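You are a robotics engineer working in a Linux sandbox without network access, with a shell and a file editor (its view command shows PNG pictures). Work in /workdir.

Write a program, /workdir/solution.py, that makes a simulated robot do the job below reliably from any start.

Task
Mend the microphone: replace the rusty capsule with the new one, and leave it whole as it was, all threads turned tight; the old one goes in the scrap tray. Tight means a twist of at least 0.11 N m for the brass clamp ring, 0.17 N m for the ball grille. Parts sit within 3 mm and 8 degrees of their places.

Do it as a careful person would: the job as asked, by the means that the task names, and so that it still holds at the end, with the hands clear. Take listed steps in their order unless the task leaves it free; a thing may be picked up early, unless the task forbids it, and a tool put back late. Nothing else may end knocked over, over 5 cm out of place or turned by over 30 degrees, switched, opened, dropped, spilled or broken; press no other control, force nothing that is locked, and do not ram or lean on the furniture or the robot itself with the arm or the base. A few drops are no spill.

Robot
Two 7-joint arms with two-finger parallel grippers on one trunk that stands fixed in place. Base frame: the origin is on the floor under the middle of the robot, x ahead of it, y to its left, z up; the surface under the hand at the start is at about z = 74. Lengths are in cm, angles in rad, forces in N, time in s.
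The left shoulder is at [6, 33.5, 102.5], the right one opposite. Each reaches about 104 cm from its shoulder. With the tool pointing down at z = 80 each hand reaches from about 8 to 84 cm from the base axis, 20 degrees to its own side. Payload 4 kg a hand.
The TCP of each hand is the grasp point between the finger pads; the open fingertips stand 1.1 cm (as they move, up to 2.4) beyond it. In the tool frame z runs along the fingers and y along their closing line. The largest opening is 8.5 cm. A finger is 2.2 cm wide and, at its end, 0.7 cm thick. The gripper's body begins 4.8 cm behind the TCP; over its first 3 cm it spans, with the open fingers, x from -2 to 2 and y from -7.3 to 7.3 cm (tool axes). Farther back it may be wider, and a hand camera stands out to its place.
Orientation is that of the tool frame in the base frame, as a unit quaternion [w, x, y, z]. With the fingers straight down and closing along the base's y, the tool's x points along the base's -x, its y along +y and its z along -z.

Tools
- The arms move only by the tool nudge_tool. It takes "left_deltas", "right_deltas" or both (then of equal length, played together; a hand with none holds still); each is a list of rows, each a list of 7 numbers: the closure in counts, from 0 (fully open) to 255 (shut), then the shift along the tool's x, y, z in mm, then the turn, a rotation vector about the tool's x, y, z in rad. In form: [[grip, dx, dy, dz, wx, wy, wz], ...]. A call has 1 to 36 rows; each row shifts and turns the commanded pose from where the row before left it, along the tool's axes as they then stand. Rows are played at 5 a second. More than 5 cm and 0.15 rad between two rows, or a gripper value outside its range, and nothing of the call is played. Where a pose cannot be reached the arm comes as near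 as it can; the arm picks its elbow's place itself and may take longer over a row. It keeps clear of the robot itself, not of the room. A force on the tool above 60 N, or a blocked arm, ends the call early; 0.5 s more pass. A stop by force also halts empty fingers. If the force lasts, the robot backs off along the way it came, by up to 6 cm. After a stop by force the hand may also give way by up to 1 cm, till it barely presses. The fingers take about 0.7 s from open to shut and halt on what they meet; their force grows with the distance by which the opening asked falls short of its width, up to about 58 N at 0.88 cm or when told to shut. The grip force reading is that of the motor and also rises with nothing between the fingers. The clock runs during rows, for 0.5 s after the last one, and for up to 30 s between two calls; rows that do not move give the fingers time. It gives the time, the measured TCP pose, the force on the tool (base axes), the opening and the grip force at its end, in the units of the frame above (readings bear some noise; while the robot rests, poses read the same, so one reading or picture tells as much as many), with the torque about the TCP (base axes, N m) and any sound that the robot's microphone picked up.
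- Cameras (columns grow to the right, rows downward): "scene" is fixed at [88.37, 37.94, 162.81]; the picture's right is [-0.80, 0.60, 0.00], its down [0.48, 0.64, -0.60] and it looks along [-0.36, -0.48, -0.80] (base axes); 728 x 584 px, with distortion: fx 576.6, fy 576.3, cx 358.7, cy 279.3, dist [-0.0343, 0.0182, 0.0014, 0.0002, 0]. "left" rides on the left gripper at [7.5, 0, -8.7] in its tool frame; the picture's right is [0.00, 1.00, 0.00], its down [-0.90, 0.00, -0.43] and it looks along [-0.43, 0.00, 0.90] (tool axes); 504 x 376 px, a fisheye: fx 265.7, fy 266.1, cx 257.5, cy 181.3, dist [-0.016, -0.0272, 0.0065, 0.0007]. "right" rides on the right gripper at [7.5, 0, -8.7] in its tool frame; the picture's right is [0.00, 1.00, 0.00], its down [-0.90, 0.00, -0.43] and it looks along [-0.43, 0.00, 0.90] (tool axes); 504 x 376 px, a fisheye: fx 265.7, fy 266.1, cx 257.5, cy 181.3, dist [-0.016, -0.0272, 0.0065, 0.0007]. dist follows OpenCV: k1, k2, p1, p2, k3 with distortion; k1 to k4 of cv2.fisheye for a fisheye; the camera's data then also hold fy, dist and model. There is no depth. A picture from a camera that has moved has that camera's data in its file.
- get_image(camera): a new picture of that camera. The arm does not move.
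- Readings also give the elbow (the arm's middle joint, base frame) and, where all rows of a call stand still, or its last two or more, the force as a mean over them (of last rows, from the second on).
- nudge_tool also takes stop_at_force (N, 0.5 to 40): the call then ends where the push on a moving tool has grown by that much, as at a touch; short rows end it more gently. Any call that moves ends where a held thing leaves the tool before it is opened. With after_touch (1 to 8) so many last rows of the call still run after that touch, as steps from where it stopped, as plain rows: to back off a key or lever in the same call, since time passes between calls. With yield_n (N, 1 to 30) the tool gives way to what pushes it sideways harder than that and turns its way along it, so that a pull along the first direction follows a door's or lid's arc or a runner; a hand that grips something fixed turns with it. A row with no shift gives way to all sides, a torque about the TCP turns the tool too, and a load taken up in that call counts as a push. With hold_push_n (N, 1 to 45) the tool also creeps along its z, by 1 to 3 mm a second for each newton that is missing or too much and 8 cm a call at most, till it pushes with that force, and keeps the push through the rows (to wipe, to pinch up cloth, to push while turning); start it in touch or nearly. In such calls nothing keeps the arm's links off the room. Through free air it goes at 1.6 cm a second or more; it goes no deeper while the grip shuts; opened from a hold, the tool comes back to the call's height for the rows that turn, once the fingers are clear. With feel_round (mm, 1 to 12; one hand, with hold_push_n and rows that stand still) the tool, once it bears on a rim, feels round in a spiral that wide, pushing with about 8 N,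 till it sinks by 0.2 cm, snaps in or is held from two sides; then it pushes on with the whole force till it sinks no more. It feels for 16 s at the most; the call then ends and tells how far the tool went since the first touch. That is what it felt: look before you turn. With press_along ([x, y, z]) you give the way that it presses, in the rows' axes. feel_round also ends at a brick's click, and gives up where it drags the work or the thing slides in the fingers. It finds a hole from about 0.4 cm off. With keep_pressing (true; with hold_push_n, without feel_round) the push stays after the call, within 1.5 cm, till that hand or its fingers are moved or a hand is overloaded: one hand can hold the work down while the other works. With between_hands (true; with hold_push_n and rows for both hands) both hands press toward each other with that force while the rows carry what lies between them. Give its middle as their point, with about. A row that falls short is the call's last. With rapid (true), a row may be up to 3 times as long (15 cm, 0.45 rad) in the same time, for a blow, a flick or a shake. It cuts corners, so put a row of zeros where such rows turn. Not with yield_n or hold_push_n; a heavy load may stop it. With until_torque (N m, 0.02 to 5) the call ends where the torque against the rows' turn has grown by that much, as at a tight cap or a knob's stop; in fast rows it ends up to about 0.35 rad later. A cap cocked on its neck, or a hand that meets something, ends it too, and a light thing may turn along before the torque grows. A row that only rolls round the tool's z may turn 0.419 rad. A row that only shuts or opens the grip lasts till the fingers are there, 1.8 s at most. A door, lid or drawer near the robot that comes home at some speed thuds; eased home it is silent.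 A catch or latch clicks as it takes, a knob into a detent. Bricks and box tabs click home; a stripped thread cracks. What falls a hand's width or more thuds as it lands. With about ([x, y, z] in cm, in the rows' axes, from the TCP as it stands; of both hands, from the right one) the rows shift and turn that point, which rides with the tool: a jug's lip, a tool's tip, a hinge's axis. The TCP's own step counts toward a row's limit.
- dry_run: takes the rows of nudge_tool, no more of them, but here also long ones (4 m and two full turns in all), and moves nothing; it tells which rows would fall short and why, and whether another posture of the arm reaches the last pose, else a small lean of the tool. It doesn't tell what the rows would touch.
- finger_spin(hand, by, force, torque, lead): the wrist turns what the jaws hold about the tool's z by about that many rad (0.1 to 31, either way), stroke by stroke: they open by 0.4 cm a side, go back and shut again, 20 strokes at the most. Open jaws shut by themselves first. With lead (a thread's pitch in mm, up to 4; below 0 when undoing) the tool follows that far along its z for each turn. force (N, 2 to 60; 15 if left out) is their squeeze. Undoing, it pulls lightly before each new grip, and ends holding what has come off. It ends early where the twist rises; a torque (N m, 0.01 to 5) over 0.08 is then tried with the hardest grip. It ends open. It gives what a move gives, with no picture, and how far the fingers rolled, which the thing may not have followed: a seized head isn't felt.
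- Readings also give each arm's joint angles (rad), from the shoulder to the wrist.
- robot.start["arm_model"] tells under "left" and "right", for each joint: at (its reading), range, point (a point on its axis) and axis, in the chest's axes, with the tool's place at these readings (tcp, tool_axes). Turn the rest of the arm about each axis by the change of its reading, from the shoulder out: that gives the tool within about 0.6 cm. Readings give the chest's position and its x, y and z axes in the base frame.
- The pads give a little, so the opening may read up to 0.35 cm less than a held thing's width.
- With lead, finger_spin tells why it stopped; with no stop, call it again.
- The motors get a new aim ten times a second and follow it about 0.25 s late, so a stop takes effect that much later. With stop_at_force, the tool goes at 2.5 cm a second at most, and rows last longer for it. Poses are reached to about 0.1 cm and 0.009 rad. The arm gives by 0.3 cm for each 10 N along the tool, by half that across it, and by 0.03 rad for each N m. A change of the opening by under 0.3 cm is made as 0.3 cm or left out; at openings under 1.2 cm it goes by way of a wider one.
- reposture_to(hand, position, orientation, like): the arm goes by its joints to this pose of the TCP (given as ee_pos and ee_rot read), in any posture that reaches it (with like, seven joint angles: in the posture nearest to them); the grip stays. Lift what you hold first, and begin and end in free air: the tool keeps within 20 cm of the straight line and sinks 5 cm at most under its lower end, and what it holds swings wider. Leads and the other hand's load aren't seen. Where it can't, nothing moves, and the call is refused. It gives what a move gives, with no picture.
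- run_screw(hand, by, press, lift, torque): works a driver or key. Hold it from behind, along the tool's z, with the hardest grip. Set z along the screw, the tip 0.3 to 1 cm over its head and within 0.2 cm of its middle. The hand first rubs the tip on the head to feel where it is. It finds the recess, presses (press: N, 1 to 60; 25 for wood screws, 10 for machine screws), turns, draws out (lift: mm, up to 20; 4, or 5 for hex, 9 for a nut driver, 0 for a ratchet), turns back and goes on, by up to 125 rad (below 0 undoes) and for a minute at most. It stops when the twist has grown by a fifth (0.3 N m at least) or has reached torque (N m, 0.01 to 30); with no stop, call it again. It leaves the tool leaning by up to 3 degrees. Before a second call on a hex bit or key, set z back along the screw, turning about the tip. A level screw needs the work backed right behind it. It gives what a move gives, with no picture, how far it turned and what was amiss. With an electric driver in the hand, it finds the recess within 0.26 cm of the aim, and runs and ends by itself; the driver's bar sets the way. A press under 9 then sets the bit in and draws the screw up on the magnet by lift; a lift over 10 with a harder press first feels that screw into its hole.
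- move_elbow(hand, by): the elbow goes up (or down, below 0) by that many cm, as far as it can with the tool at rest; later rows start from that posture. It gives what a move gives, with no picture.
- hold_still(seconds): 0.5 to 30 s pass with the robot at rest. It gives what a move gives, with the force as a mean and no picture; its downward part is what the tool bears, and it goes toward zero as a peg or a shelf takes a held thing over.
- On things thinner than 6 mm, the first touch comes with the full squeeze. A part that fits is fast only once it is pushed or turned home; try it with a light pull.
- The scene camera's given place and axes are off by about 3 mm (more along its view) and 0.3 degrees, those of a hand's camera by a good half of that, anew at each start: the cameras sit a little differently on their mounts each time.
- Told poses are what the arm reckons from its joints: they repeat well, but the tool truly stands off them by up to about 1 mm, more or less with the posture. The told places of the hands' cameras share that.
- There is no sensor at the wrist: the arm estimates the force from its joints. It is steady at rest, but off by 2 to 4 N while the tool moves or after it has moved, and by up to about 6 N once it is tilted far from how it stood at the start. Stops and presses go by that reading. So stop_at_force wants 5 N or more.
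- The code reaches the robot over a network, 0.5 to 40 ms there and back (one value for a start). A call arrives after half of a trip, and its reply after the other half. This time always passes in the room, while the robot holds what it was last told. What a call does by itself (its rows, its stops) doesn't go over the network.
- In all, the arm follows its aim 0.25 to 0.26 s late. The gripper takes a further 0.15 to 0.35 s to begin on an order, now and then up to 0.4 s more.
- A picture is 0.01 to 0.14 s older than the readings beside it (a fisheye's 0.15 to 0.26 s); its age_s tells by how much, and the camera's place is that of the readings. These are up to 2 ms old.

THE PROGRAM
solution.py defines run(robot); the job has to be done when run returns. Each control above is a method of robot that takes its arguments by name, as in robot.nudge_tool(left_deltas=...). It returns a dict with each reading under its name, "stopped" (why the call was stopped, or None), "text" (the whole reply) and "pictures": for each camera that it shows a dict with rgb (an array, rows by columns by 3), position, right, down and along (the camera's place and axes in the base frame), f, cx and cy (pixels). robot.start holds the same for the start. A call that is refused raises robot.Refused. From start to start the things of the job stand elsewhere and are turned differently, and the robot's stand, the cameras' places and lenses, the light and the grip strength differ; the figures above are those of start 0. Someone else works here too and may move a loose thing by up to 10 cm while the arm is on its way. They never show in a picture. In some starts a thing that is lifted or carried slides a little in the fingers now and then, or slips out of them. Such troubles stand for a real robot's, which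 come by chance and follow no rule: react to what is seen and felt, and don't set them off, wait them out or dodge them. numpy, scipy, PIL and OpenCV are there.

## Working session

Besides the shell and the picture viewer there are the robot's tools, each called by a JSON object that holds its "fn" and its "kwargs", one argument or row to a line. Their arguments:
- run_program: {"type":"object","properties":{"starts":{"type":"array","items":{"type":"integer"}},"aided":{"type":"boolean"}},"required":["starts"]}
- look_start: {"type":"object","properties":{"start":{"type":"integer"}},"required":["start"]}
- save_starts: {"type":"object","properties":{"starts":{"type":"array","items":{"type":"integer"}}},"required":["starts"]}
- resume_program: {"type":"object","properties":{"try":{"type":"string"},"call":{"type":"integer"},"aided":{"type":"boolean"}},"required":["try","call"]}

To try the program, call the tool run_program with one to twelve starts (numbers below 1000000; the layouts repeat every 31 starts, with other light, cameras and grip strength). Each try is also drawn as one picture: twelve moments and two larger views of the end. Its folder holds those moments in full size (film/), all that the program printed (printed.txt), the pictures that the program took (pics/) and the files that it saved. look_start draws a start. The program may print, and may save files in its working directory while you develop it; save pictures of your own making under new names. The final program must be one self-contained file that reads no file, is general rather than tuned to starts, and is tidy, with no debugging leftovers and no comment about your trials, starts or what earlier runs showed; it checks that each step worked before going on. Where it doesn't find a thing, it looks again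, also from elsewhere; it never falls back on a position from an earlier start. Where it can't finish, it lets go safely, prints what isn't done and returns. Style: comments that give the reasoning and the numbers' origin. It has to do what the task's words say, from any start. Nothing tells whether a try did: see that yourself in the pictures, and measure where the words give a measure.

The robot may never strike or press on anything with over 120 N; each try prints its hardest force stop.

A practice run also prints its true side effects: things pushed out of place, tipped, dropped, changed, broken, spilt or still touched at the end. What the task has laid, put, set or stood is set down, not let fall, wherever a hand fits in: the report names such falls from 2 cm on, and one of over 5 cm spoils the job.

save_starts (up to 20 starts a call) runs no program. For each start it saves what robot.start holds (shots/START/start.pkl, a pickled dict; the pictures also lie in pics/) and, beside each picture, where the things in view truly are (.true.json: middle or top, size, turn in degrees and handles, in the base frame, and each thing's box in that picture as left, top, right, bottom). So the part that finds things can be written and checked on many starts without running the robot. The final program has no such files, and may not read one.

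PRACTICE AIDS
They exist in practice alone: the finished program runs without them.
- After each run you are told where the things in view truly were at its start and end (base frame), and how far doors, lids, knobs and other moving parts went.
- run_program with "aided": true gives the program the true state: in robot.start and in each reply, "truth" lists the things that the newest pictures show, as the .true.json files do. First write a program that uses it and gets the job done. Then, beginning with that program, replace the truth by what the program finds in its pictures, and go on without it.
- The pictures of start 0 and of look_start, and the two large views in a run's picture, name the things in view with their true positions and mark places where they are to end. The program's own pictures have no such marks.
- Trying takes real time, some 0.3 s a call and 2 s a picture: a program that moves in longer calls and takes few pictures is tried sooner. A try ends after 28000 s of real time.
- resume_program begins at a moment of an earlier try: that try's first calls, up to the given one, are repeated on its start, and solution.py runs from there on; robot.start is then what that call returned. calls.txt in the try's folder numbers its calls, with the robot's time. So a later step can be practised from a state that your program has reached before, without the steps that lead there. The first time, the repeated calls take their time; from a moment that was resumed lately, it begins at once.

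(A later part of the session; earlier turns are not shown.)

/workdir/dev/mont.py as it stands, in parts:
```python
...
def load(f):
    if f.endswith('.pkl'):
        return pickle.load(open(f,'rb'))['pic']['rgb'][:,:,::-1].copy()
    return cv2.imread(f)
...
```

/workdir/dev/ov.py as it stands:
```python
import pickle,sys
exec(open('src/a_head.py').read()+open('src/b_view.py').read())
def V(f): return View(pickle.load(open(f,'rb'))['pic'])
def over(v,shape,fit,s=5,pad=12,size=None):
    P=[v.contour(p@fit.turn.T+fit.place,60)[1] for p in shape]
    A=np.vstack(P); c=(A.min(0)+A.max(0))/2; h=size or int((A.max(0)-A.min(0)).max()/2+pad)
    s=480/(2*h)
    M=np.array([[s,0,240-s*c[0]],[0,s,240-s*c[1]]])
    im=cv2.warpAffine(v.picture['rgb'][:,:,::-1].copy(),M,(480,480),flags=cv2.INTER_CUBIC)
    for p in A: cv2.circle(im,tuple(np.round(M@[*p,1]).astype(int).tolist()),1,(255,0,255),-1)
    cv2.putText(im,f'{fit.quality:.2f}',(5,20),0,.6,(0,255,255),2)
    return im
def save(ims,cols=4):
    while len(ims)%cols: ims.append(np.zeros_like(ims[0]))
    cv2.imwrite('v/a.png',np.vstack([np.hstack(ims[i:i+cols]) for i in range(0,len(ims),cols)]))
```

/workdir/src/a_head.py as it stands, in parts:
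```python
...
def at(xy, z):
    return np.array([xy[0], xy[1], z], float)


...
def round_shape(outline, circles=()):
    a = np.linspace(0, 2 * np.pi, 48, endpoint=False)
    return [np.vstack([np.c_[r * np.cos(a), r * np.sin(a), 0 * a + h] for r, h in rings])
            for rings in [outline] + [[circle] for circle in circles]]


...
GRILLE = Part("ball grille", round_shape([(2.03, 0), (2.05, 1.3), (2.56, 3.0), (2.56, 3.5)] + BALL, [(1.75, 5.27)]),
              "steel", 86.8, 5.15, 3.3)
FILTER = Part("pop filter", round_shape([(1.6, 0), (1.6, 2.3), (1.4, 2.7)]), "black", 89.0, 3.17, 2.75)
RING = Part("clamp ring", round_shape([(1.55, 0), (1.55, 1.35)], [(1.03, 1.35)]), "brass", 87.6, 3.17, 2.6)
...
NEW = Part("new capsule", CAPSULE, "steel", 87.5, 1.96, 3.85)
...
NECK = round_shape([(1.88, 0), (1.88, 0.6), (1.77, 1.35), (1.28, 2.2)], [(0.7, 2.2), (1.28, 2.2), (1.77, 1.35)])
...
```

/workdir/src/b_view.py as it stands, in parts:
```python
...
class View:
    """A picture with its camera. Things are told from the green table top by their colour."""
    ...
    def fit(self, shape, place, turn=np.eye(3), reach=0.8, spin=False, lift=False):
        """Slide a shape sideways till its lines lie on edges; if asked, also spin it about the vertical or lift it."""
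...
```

View /workdir/v/a.png

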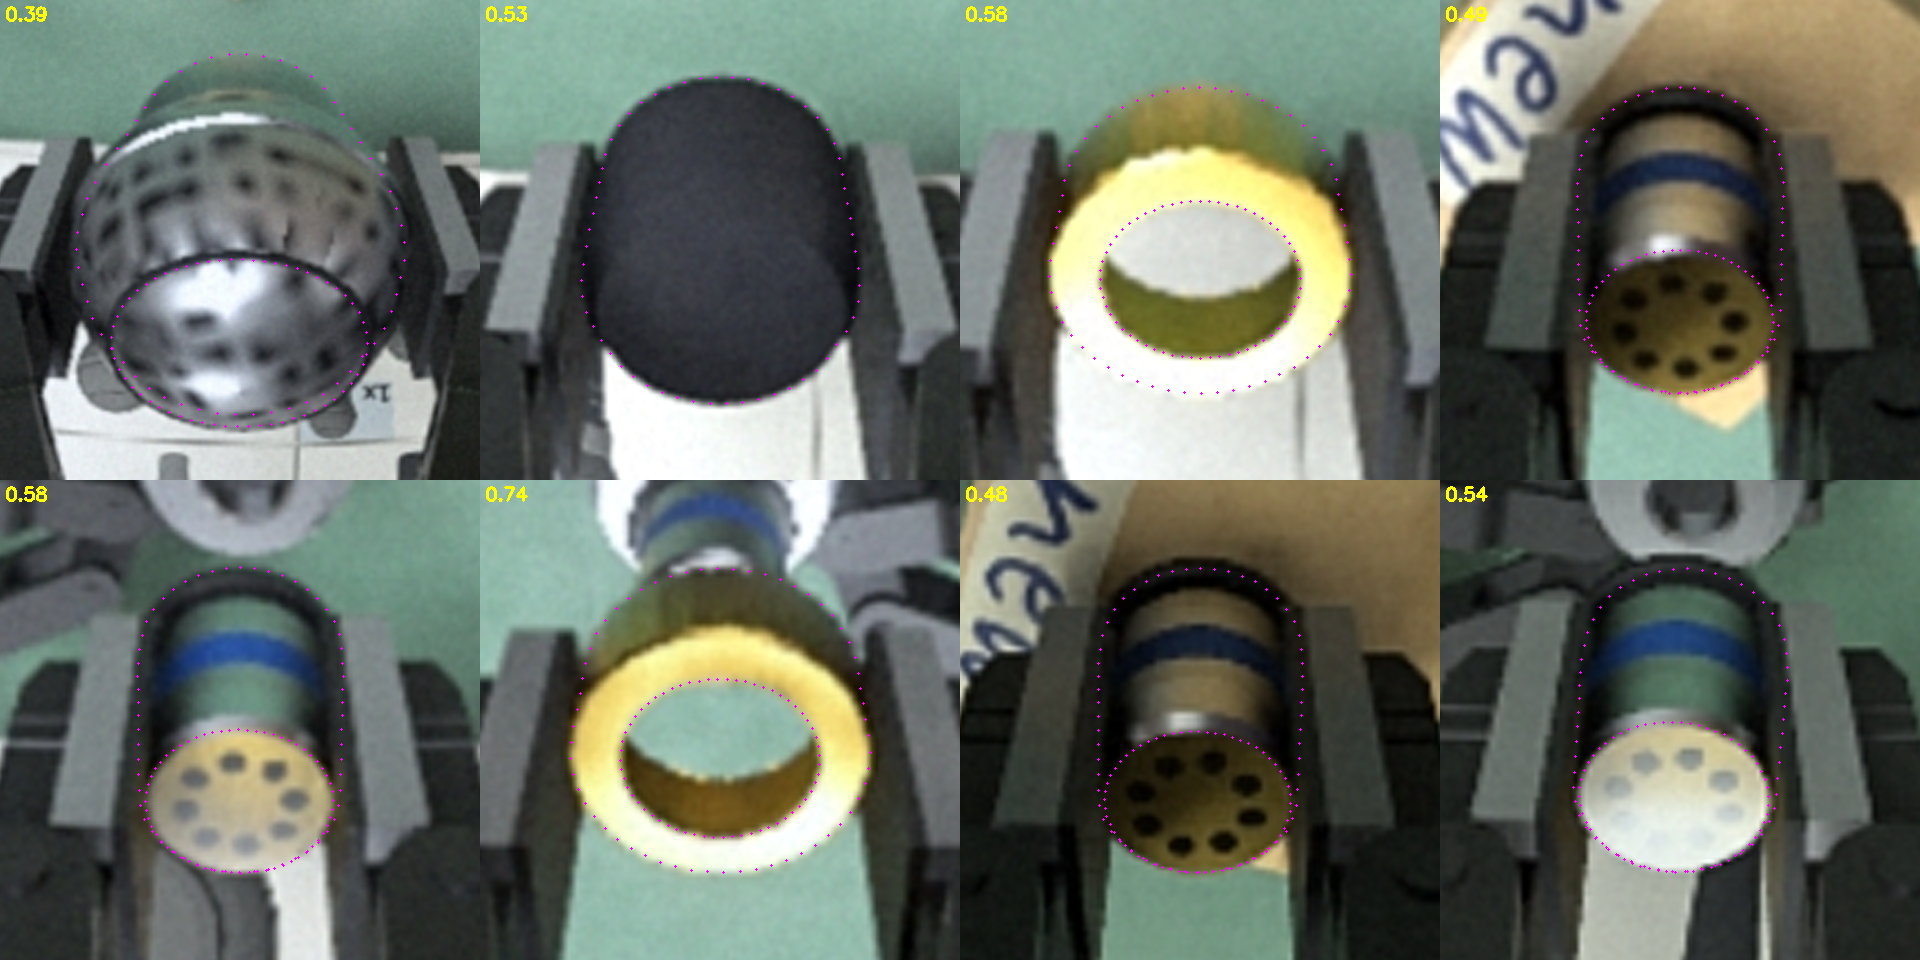

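```bash
cd /workdir && cat > /tmp/o.py <<'E'
exec(open('dev/ov.py').read())
import glob
for st in (0,21):
  print('start',st)
  for f in sorted(glob.glob(f'runs/022_start{st}/p*.pkl')):
    d=pickle.load(open(f,'rb')); w=d['where']; n=d['now']; p=d['pic']
    if abs(d['pic']['along'][2])<.6: continue
    A=Rotation.from_quat(np.roll(n['right_ee_rot'],-1)).as_matrix(); tcp=np.array(n['right_ee_pos'])
    print(f[-8:-4],w[:22].ljust(22),(A.T@(p['position']-tcp)).round(2),(A.T@p['along']).round(3),(A.T@p['right']).round(3),'tilt',A[:2,2].round(3),'x',A[:2,0].round(1))
print(p.keys())
E
python3 /tmp/o.py
```

```text
start 0
p004 calibrate/sight/look   [ 7.59  0.13 -8.77] [-0.43   0.     0.903] [-0.  1. -0.] tilt [0. 0.] x [-1.  0.]
p006 calibrate/sight/look   [ 7.43 -0.13 -8.75] [-0.43   0.001  0.903] [ 0.     1.    -0.001] tilt [-0.004  0.004] x [ 1. -0.]
p008 hold_handle/sight/look [ 7.46 -0.12 -8.74] [-0.43  -0.001  0.903] [-0.001  1.     0.001] tilt [-0.002  0.002] x [1. 0.]
p011 hold_handle/sight/look [ 7.47 -0.12 -8.73] [-0.43  -0.001  0.903] [-0.001  1.     0.001] tilt [-0.002  0.002] x [1. 0.]
p013 hold_handle/sight/look [ 7.47 -0.12 -8.74] [-0.43  -0.001  0.903] [-0.001  1.     0.001] tilt [-0.002  0.002] x [1. 0.]
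p015 hold_handle/sight/look [ 7.46 -0.12 -8.73] [-0.43  -0.001  0.903] [-0.001  1.     0.001] tilt [-0.002  0.002] x [1. 0.]
p030 park:grille/look       [ 7.44 -0.13 -8.74] [-0.431 -0.001  0.902] [-0.001  1.     0.001] tilt [-0.002  0.002] x [1. 0.]
p032 park:grille/look       [ 7.44 -0.14 -8.76] [-0.431  0.001  0.902] [ 0.001  1.    -0.   ] tilt [-0.     0.004] x [1. 0.]
p040 park:filter/look       [ 7.44 -0.12 -8.73] [-0.431 -0.001  0.902] [-0.     1.     0.001] tilt [-0.002  0.002] x [ 1. -0.]
p042 park:filter/look       [ 7.48 -0.12 -8.71] [-0.431  0.     0.902] [-0.001  1.    -0.001] tilt [0.    0.004] x [ 1. -0.]
p058 park:ring/look         [ 7.43 -0.09 -8.72] [-0.431 -0.002  0.903] [-0.002  1.     0.001] tilt [-0.004 -0.006] x [1. 0.]
p060 park:ring/look         [ 7.45 -0.11 -8.73] [-0.431  0.     0.902] [ 0.  1. -0.] tilt [0.    0.004] x [ 1. -0.]
p074 scrap/look             [ 7.43 -0.09 -8.75] [-0.43  -0.001  0.903] [-0.001  1.     0.   ] tilt [0.167 0.183] x [ 1. -0.]
p076 scrap/look             [ 7.46 -0.11 -8.72] [-0.432 -0.001  0.902] [-0.002  1.     0.001] tilt [0.125 0.136] x [ 1. -0.]
p079 scrap/look             [ 7.46 -0.1  -8.75] [-0.431  0.     0.903] [0.001 1.    0.001] tilt [0.171 0.18 ] x [ 1. -0.]
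p082 calibrate/sight/look   [ 7.55  0.11 -8.76] [-0.429  0.001  0.903] [ 0.001  1.    -0.   ] tilt [0. 0.] x [-1.  0.]
p084 calibrate/sight/look   [ 7.42 -0.15 -8.76] [-0.431  0.     0.902] [0.002 1.    0.   ] tilt [0.002 0.002] x [ 1. -0.]
p086 hold_handle/sight/look [ 7.41 -0.13 -8.76] [-0.431 -0.     0.903] [0. 1. 0.] tilt [0.002 0.002] x [ 1. -0.]
p089 hold_handle/sight/look [ 7.42 -0.14 -8.76] [-0.431  0.     0.903] [0.001 1.    0.   ] tilt [0.002 0.002] x [ 1. -0.]
p091 hold_handle/sight/look [ 7.41 -0.13 -8.76] [-0.431  0.     0.903] [0.001 1.    0.   ] tilt [0.002 0.002] x [ 1. -0.]
p093 hold_handle/sight/look [ 7.42 -0.13 -8.76] [-0.431  0.     0.902] [0.001 1.    0.   ] tilt [0.002 0.002] x [ 1. -0.]
p095 fetch:capsule/look     [ 7.45 -0.13 -8.72] [-0.431  0.     0.902] [0.001 1.    0.   ] tilt [0.002 0.002] x [ 1. -0.]
p097 fetch:capsule/look     [ 7.46 -0.14 -8.76] [-0.431  0.     0.902] [0.001 1.    0.   ] tilt [-0.002  0.   ] x [ 1. -0.]
p102 fetch:capsule/look     [ 7.41  0.09 -8.73] [-0.431 -0.     0.902] [-0.002  1.    -0.   ] tilt [-0.001 -0.001] x [-0. -1.]
p105 insert_capsule/lower_o [ 7.43 -0.11 -8.74] [-0.431 -0.001  0.902] [0.    1.    0.001] tilt [ 0.004 -0.002] x [ 1. -0.]
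p117 fetch:ring/look        [ 7.41 -0.12 -8.73] [-0.43  -0.001  0.903] [-0.002  1.    -0.   ] tilt [0. 0.] x [1. 0.]
p119 fetch:ring/look        [ 7.44 -0.11 -8.74] [-0.431 -0.001  0.903] [-0.002  1.     0.001] tilt [ 0.    -0.002] x [1. 0.]
p124 fetch:ring/look        [ 7.42  0.06 -8.72] [-0.432  0.001  0.902] [-0.     1.    -0.001] tilt [ 0.006 -0.003] x [ 0. -1.]
p128 screw_on:ring/lower_on [ 7.57  0.12 -8.74] [-0.429  0.001  0.903] [-0.     1.    -0.001] tilt [ 0.004 -0.002] x [-1.  0.]
p155 fetch:filter/look      [ 7.45 -0.09 -8.77] [-0.431 -0.001  0.902] [0.    1.    0.001] tilt [ 0.004 -0.002] x [ 1. -0.]
p157 fetch:filter/look      [ 7.46 -0.1  -8.72] [-0.431 -0.001  0.902] [-0.001  1.     0.   ] tilt [0.004 0.   ] x [1. 0.]
start 21
p004 calibrate/sight/look   [ 7.39  0.03 -8.77] [-0.431  0.001  0.902] [ 0.     1.    -0.001] tilt [0.03  0.016] x [-1.  0.]
p006 calibrate/sight/look   [ 7.61 -0.08 -8.74] [-0.431 -0.     0.902] [0.001 1.    0.   ] tilt [0.02  0.016] x [ 1. -0.]
p008 hold_handle/sight/look [ 7.62 -0.05 -8.71] [-0.431 -0.001  0.902] [-0.     1.     0.001] tilt [0.02  0.014] x [ 1. -0.]
p011 hold_handle/sight/look [ 7.62 -0.05 -8.71] [-0.431 -0.001  0.902] [-0.     1.     0.001] tilt [0.02  0.014] x [ 1. -0.]
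p013 hold_handle/sight/look [ 7.63 -0.05 -8.71] [-0.431 -0.001  0.902] [-0.     1.     0.001] tilt [0.02  0.014] x [ 1. -0.]
p027 park:grille/look       [ 7.63 -0.01 -8.77] [-0.43  -0.     0.903] [0.001 1.    0.001] tilt [0. 0.] x [1. 0.]
p029 park:grille/look       [ 7.63 -0.02 -8.74] [-0.432 -0.001  0.902] [0.    1.    0.001] tilt [0.002 0.   ] x [1. 0.]
p037 park:filter/look       [ 7.66 -0.08 -8.73] [-0.431 -0.001  0.902] [0.001 1.    0.002] tilt [ 0.002 -0.004] x [ 1. -0.]
p039 park:filter/look       [ 7.61 -0.07 -8.69] [-0.432  0.001  0.902] [ 0.     1.    -0.001] tilt [0.002 0.006] x [ 1. -0.]
p055 park:ring/look         [ 7.63 -0.07 -8.75] [-0.43   0.     0.903] [-0.001  1.    -0.001] tilt [-0.002  0.004] x [1. 0.]
p057 park:ring/look         [ 7.62 -0.06 -8.74] [-0.431 -0.001  0.903] [-0.001  1.     0.001] tilt [-0.     0.002] x [1. 0.]
p071 scrap/look             [ 7.62 -0.07 -8.67] [-0.43  -0.001  0.903] [-0.002  1.     0.   ] tilt [0.386 0.416] x [ 0.9 -0.1]
p073 scrap/look             [ 7.64 -0.04 -8.7 ] [-0.432 -0.     0.902] [-0.001  1.    -0.   ] tilt [0.347 0.369] x [ 0.9 -0.1]
p076 scrap/look             [ 7.65 -0.07 -8.65] [-0.43  -0.001  0.903] [-0.001  1.     0.001] tilt [0.386 0.411] x [ 0.9 -0.1]
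p079 calibrate/sight/look   [ 7.38  0.03 -8.73] [-0.43  -0.     0.903] [0. 1. 0.] tilt [0.008 0.004] x [-1.  0.]
p081 calibrate/sight/look   [ 7.62 -0.06 -8.74] [-0.43  -0.     0.903] [0.001 1.    0.001] tilt [0.008 0.006] x [ 1. -0.]
p083 hold_handle/sight/look [ 7.61 -0.06 -8.75] [-0.43  -0.001  0.903] [0.001 1.    0.001] tilt [0.008 0.006] x [ 1. -0.]
p086 hold_handle/sight/look [ 7.61 -0.06 -8.74] [-0.43  -0.     0.903] [0.001 1.    0.001] tilt [0.008 0.006] x [ 1. -0.]
p088 fetch:capsule/look     [ 7.62 -0.05 -8.73] [-0.431 -0.002  0.903] [0.001 1.    0.002] tilt [-0.    -0.006] x [ 1. -0.]
p090 fetch:capsule/look     [ 7.64 -0.06 -8.73] [-0.431 -0.001  0.902] [0.    1.    0.001] tilt [ 0.002 -0.004] x [ 1. -0.]
p095 fetch:capsule/look     [ 7.45 -0.13 -8.74] [-0.43   0.     0.903] [-0.  1. -0.] tilt [0.001 0.004] x [ 0. -1.]
p098 insert_capsule/lower_o [ 7.63 -0.06 -8.73] [-0.429 -0.001  0.903] [0.    1.    0.001] tilt [0.048 0.032] x [ 1. -0.]
dict_keys(['position', 'right', 'down', 'along', 'f', 'cx', 'cy', 'fy', 'dist', 'model', 'age_s', 'rgb'])
```

```bash
cd /workdir && cat > /tmp/o.py <<'E'
exec(open('dev/ov.py').read())
import glob
ST=round_shape([(5.96, 0), (5.96, 1.4), (5.76, 1.6)])
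def load(f,cam):
    d=pickle.load(open(f,'rb')); n=d['now']; A=Rotation.from_quat(np.roll(n['right_ee_rot'],-1)).as_matrix()
    v=View(d['pic']); v.eye=np.array(n['right_ee_pos'])+A@cam; return v,A,d
for st,ax,prs in ((0,(59,-4),((4,6),(82,84))),(21,(64,6),((4,6),(79,81))),(2,(64,1),((4,6),)),(9,(69,-14),((4,6),))):
  cam=np.array([7.5,0,-8.7])
  for pr in prs:
    vs=[load(f'runs/022_start{st}/p{i:03d}.pkl',cam) for i in pr]
    ss=[v.fit(ST,at(ax,74),reach=1.2,lift=True).place for v,A,d in vs]
    dz=np.mean(ss,0)[2]-74
    sh,z=(GRILLE.shape,86.8) if pr[0]<30 else (NECK,86.2)
    hs=[]
    for (v,A,d),s in zip(vs,ss):
        v.eye[2]-=dz; hs.append(v.fit(sh,at(s,z),reach=.6))
    m=np.mean([h.place for h in hs],0)
    cam=cam+A.T@at(m-hs[1].place,-dz)
    print(st,pr,'dz %.2f'%dz,'stand',(np.mean(ss,0)[:2]-ax).round(2),'half',((ss[1]-ss[0])/2)[:2].round(2),'head',(m[:2]-ax).round(2),'half',((hs[1].place-hs[0].place)/2)[:2].round(2),[round(h.quality,2) for h in hs],'cam',cam.round(2))
  for f in sorted(glob.glob(f'runs/022_start{st}/p*.pkl')):
    v,A,d=load(f,cam); w=d['where']; n=d['now']
    if abs(d['pic']['along'][2])<.6: continue
    if 'hold_handle' in w:
        sh,z=(GRILLE.shape,86.8) if int(f[-7:-4])<30 else (NECK,86.2)
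        h=v.fit(sh,at(ax,z),reach=1); print('    ',f[-8:-4],'head',(h.place[:2]-ax).round(2),round(h.quality,2))
    if n['right_finger_force']<10 or A[2,2]>-.99: continue
    P=GRILLE if 'grille' in w else FILTER if 'filter' in w else RING if 'ring' in w else NEW
    p=np.array(n['right_ee_pos'])+A[:,2]*P.hold
    a=v.fit(P.shape,p,reach=.6); b=v.fit(P.shape,p,reach=.6,lift=True)
    print('    ',f[-8:-4],w[:22].ljust(22),(A.T@(a.place-p)).round(2)[:2],f'{a.quality:.2f}',(A.T@(b.place-p)).round(2),f'{b.quality:.2f}')
E
python3 /tmp/o.py; for s in 0 21 2 9; do grep pull_capsule runs/022_start$s/log.txt | grep -v straddle | cut -c1-200; done
```

```text
0 (4, 6) dz -0.00 stand [-0.05  0.07] half [0.02 0.13] head [-0.03  0.06] half [-0.02  0.05] [0.48, 0.49] cam [ 7.52  0.05 -8.7 ]
0 (82, 84) dz -0.04 stand [-0.07  0.02] half [0.12 0.1 ] head [-0.02  0.01] half [0.   0.05] [0.65, 0.71] cam [ 7.52  0.1  -8.75]
     p008 head [-0.04 -0.01] 0.48
     p011 head [-0.26 -0.12] 0.46
     p013 head [-0.23 -0.04] 0.48
     p015 head [-0.18 -0.04] 0.45
     p030 park:grille/look       [-0.09  0.03] 0.39 [-0.09  0.03 -0.01] 0.39
     p032 park:grille/look       [-0.1   0.06] 0.41 [-0.12  0.06  0.03] 0.41
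     p040 park:filter/look       [0.04 0.  ] 0.49 [-0.05  0.    0.18] 0.53
     p042 park:filter/look       [0.05 0.04] 0.66 [-0.03  0.03  0.14] 0.68
     p058 park:ring/look         [-0.25 -0.01] 0.58 [-0.1  -0.01 -0.21] 0.58
     p060 park:ring/look         [-0.3   0.04] 0.63 [-0.08  0.03 -0.27] 0.74
     p086 head [0.02 0.01] 0.7
     p089 head [ 0.18 -0.01] 0.69
     p091 head [ 0.19 -0.01] 0.7
     p093 head [ 0.12 -0.  ] 0.71
     p102 fetch:capsule/look     [0.04 0.01] 0.46 [-0.01  0.01  0.05] 0.48
     p105 insert_capsule/lower_o [0.01 0.01] 0.57 [ 0.12  0.01 -0.15] 0.58
     p124 fetch:ring/look        [-0.03  0.04] 0.68 [ 0.    0.03 -0.04] 0.69
     p128 screw_on:ring/lower_on [0.01 0.04] 0.75 [ 0.02  0.04 -0.02] 0.74
21 (4, 6) dz 0.43 stand [0.03 0.11] half [0.53 0.22] head [-0.11  0.04] half [0.43 0.22] [0.58, 0.52] cam [ 7.06  0.23 -8.28]
21 (79, 81) dz 0.09 stand [0.12 0.04] half [-0.02 -0.05] head [ 0.17 -0.02] half [-0.12 -0.04] [0.72, 0.74] cam [ 7.18  0.18 -8.18]
     p008 head [0.19 0.08] 0.5
     p011 head [ 0.34 -0.06] 0.53
     p013 head [ 0.24 -0.08] 0.53
     p027 park:grille/look       [0.25 0.01] 0.37 [0.23 0.01 0.03] 0.39
     p029 park:grille/look       [0.22 0.04] 0.44 [ 0.23  0.03 -0.  ] 0.41
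     p037 park:filter/look       [-0.11 -0.02] 0.41 [-0.28 -0.03  0.34] 0.59
     p039 park:filter/look       [-0.1   0.04] 0.40 [-0.26  0.02  0.31] 0.57
     p055 park:ring/look         [ 0.1  -0.01] 0.68 [ 0.1  -0.01  0.  ] 0.68
     p057 park:ring/look         [ 0.08 -0.02] 0.71 [ 0.06 -0.02  0.03] 0.70
     p083 head [ 0.16 -0.02] 0.78
     p086 head [ 0.17 -0.  ] 0.73
     p095 fetch:capsule/look     [0.17 0.  ] 0.50 [-0.07 -0.    0.27] 0.56
     p098 insert_capsule/lower_o [0.02 0.09] 0.45 [-0.1   0.09  0.12] 0.46
2 (4, 6) dz -0.39 stand [ 0.01 -0.16] half [-0.17  0.1 ] head [-0.01 -0.1 ] half [-0.29  0.11] [0.49, 0.38] cam [ 7.8   0.11 -9.09]
     p008 head [-0.03 -0.22] 0.43
     p011 head [-0.07 -0.23] 0.43
     p025 park:grille/look       [-0.25  0.11] 0.41 [-0.18  0.11 -0.08] 0.47
     p027 park:grille/look       [-0.28  0.11] 0.43 [-0.17  0.09 -0.13] 0.40
     p035 park:filter/look       [0.01 0.1 ] 0.32 [-0.12  0.08  0.2 ] 0.34
     p037 park:filter/look       [0.04 0.09] 0.68 [-0.07  0.07  0.15] 0.68
     p053 park:ring/look         [-0.3   0.08] 0.50 [-0.13  0.07 -0.2 ] 0.54
     p055 park:ring/look         [-0.3   0.08] 0.61 [-0.09  0.08 -0.25] 0.70
9 (4, 6) dz -0.24 stand [0.02 0.05] half [0.03 0.21] head [0.02 0.  ] half [0.02 0.16] [0.48, 0.44] cam [ 7.48  0.16 -8.94]
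     p008 head [ 0.01 -0.  ] 0.46
     p011 head [ 0.22 -0.02] 0.41
     p013 head [0.17 0.1 ] 0.44
     p015 head [0.13 0.13] 0.41
     p030 park:grille/look       [-0.04  0.08] 0.38 [ 0.15  0.02 -0.21] 0.41
     p032 park:grille/look       [-0.1  -0.05] 0.39 [ 0.08 -0.04 -0.15] 0.46
     p040 park:filter/look       [-0.31 -0.02] 0.50 [-0.43  0.01  0.19] 0.52
     p042 park:filter/look       [-0.34  0.03] 0.51 [-0.39  0.02  0.09] 0.53
     p058 park:ring/look         [-0.09 -0.01] 0.64 [ 0.1  -0.01 -0.26] 0.64
     p060 park:ring/look         [-0.1  -0.01] 0.65 [ 0.08 -0.   -0.23] 0.71
#65 t=148.5 (5) pull_capsule R p=[58.77,-3.9,91.29] j7=-0.31 f=[0.9,-2.9,1.0] tz=0.06 w=1.96 ff=57.6 Lz=83.25 Lfz=2.3 Ltz=-0.2
#66 t=149.4 (5) pull_capsule R p=[58.75,-3.92,91.31] j7=-0.31 f=[2.1,-2.3,-3.8] tz=0.05 w=1.96 ff=57.4 L p=[59.04,-3.86,83.25] j7=2.66 f=[0.1,0.1,7.0] tz=-0.19 w=3.17 ff=57.8
#67 t=150.3 (4) pull_capsule R p=[58.75,-3.94,91.31] j7=-0.31 f=[1.3,-1.1,-9.3] tz=0.08 w=1.96 ff=58.3 L p=[59.04,-3.87,83.25] j7=2.66 f=[0.0,0.0,9.7] tz=-0.23 w=3.17 ff=57.4
#68 t=151.3 (5) pull_capsule R p=[58.74,-3.73,92.17] j7=-0.31 f=[0.7,-0.4,0.2] tz=0.12 w=1.96 ff=57.5 L p=[59.04,-3.94,83.19] j7=2.66 f=[-1.0,2.3,12.1] tz=-0.03 w=3.17 ff=57.2 {heard: pop}
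#69 t=152.1 (4) pull_capsule/press_handle L p=[59.02,-3.94,83.2] j7=2.66 f=[1.5,0.3,-0.1] tz=-0.07 w=3.17 ff=57.6
#70 t=153.6 (6) pull_capsule/lift_off:capsule R p=[58.72,-3.87,96.39] j7=-0.33 f=[-0.5,1.2,-1.3] tz=0.04 w=1.96 ff=57.9 Lz=83.25 Lfz=0.0 Ltz=-0.07
#62 t=159.0 (6) pull_capsule R p=[64.22,6.03,91.3] j7=-0.60 f=[1.0,-0.5,0.4] tz=0.13 w=1.96 ff=39.7 Lz=83.19 Lfz=-2.8 Ltz=0.11
#63 t=160.0 (5) pull_capsule R p=[64.23,6.03,91.3] j7=-0.60 f=[0.9,-0.5,-4.0] tz=0.08 w=1.96 ff=40.1 L p=[64.09,6.02,83.19] j7=2.48 f=[-1.2,2.1,-0.1] tz=0.06 w=3.16 ff=39.9
#64 t=161.1 (6) pull_capsule R p=[64.25,6.05,91.3] j7=-0.60 f=[-0.3,-1.2,-9.2] tz=0.08 w=1.96 ff=39.9 L p=[64.09,6.01,83.2] j7=2.48 f=[-2.2,2.9,4.6] tz=0.09 w=3.16 ff=40.0
#65 t=163.0 (9) pull_capsule R p=[64.27,6.06,92.02] j7=-0.60 f=[1.8,-1.3,2.0] tz=0.1 w=1.96 ff=39.6 L p=[64.08,5.97,83.19] j7=2.49 f=[-3.4,3.1,6.8] tz=0.14 w=3.16 ff=39.3 {heard: pop}
#66 t=164.5 (7) pull_capsule/press_handle L p=[64.09,6.0,83.19] j7=2.48 f=[-1.3,3.0,-6.1] tz=0.04 w=3.16 ff=39.8
#67 t=166.8 (11) pull_capsule/lift_off:capsule R p=[64.2,6.08,96.37] j7=-0.60 f=[0.2,0.4,-0.1] tz=-0.07 w=1.96 ff=39.5 Lz=83.36 Lfz=-3.9 Ltz=0.01
#60 t=150.3 (6) pull_capsule R p=[64.03,0.69,91.42] j7=-0.41 f=[-2.3,3.5,0.3] tz=0.0 w=1.95 ff=34.5 Lz=83.22 Lfz=-2.3 Ltz=-0.12
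#61 t=151.2 (5) pull_capsule R p=[64.04,0.67,91.42] j7=-0.41 f=[-1.5,4.2,-2.3] tz=-0.01 w=1.95 ff=34.7 L p=[64.06,0.46,83.23] j7=2.52 f=[-2.1,-4.9,0.7] tz=-0.1 w=3.15 ff=34.8
#62 t=152.1 (5) pull_capsule R p=[64.0,0.63,91.83] j7=-0.41 f=[1.5,1.6,-1.9] tz=-0.07 w=1.95 ff=35.3 L p=[64.07,0.45,83.23] j7=2.52 f=[-2.0,-3.6,4.6] tz=-0.1 w=3.15 ff=35.0 {heard: pop}
#63 t=152.8 (3) pull_capsule/press_handle L p=[64.07,0.45,83.23] j7=2.53 f=[0.4,-7.0,-2.1] tz=-0.1 w=3.15 ff=34.5
#64 t=154.3 (7) pull_capsule/lift_off:capsule R p=[64.03,0.51,96.44] j7=-0.43 f=[0.4,1.3,-0.4] tz=-0.13 w=1.95 ff=34.8 Lz=83.23 Lfz=-2.7 Ltz=-0.07
#65 t=154.6 (6) pull_capsule R p=[69.26,-13.86,91.38] j7=-0.27 f=[1.7,-2.1,2.9] tz=-0.11 w=1.95 ff=45.2 Lz=83.28 Lfz=-2.8 Ltz=0.21
#66 t=155.5 (4) pull_capsule R p=[69.27,-13.83,91.39] j7=-0.27 f=[1.1,-2.2,-1.4] tz=-0.13 w=1.95 ff=44.6 L p=[69.15,-13.79,83.29] j7=2.36 f=[-1.0,2.8,0.6] tz=0.11 w=3.17 ff=44.4
#67 t=156.4 (4) pull_capsule R p=[69.25,-13.84,91.39] j7=-0.27 f=[2.3,-3.0,-6.6] tz=-0.14 w=1.95 ff=44.7 L p=[69.16,-13.81,83.29] j7=2.36 f=[-2.5,3.6,3.5] tz=0.05 w=3.17 ff=45.2
#68 t=157.4 (5) pull_capsule R p=[69.26,-13.51,92.3] j7=-0.27 f=[0.1,-1.2,0.2] tz=-0.09 w=1.95 ff=45.3 L p=[69.14,-13.9,83.24] j7=2.36 f=[-3.3,3.4,5.7] tz=0.23 w=3.17 ff=44.6 {heard: pop}
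#69 t=158.3 (4) pull_capsule/press_handle L p=[69.09,-13.88,83.24] j7=2.36 f=[0.9,-0.3,-3.0] tz=0.17 w=3.17 ff=45.0
#70 t=159.8 (7) pull_capsule/lift_off:capsule R p=[69.27,-13.8,96.39] j7=-0.27 f=[0.1,-0.6,-2.5] tz=0.01 w=1.95 ff=45.0 Lz=83.3 Lfz=-2.9 Ltz=0.19
```

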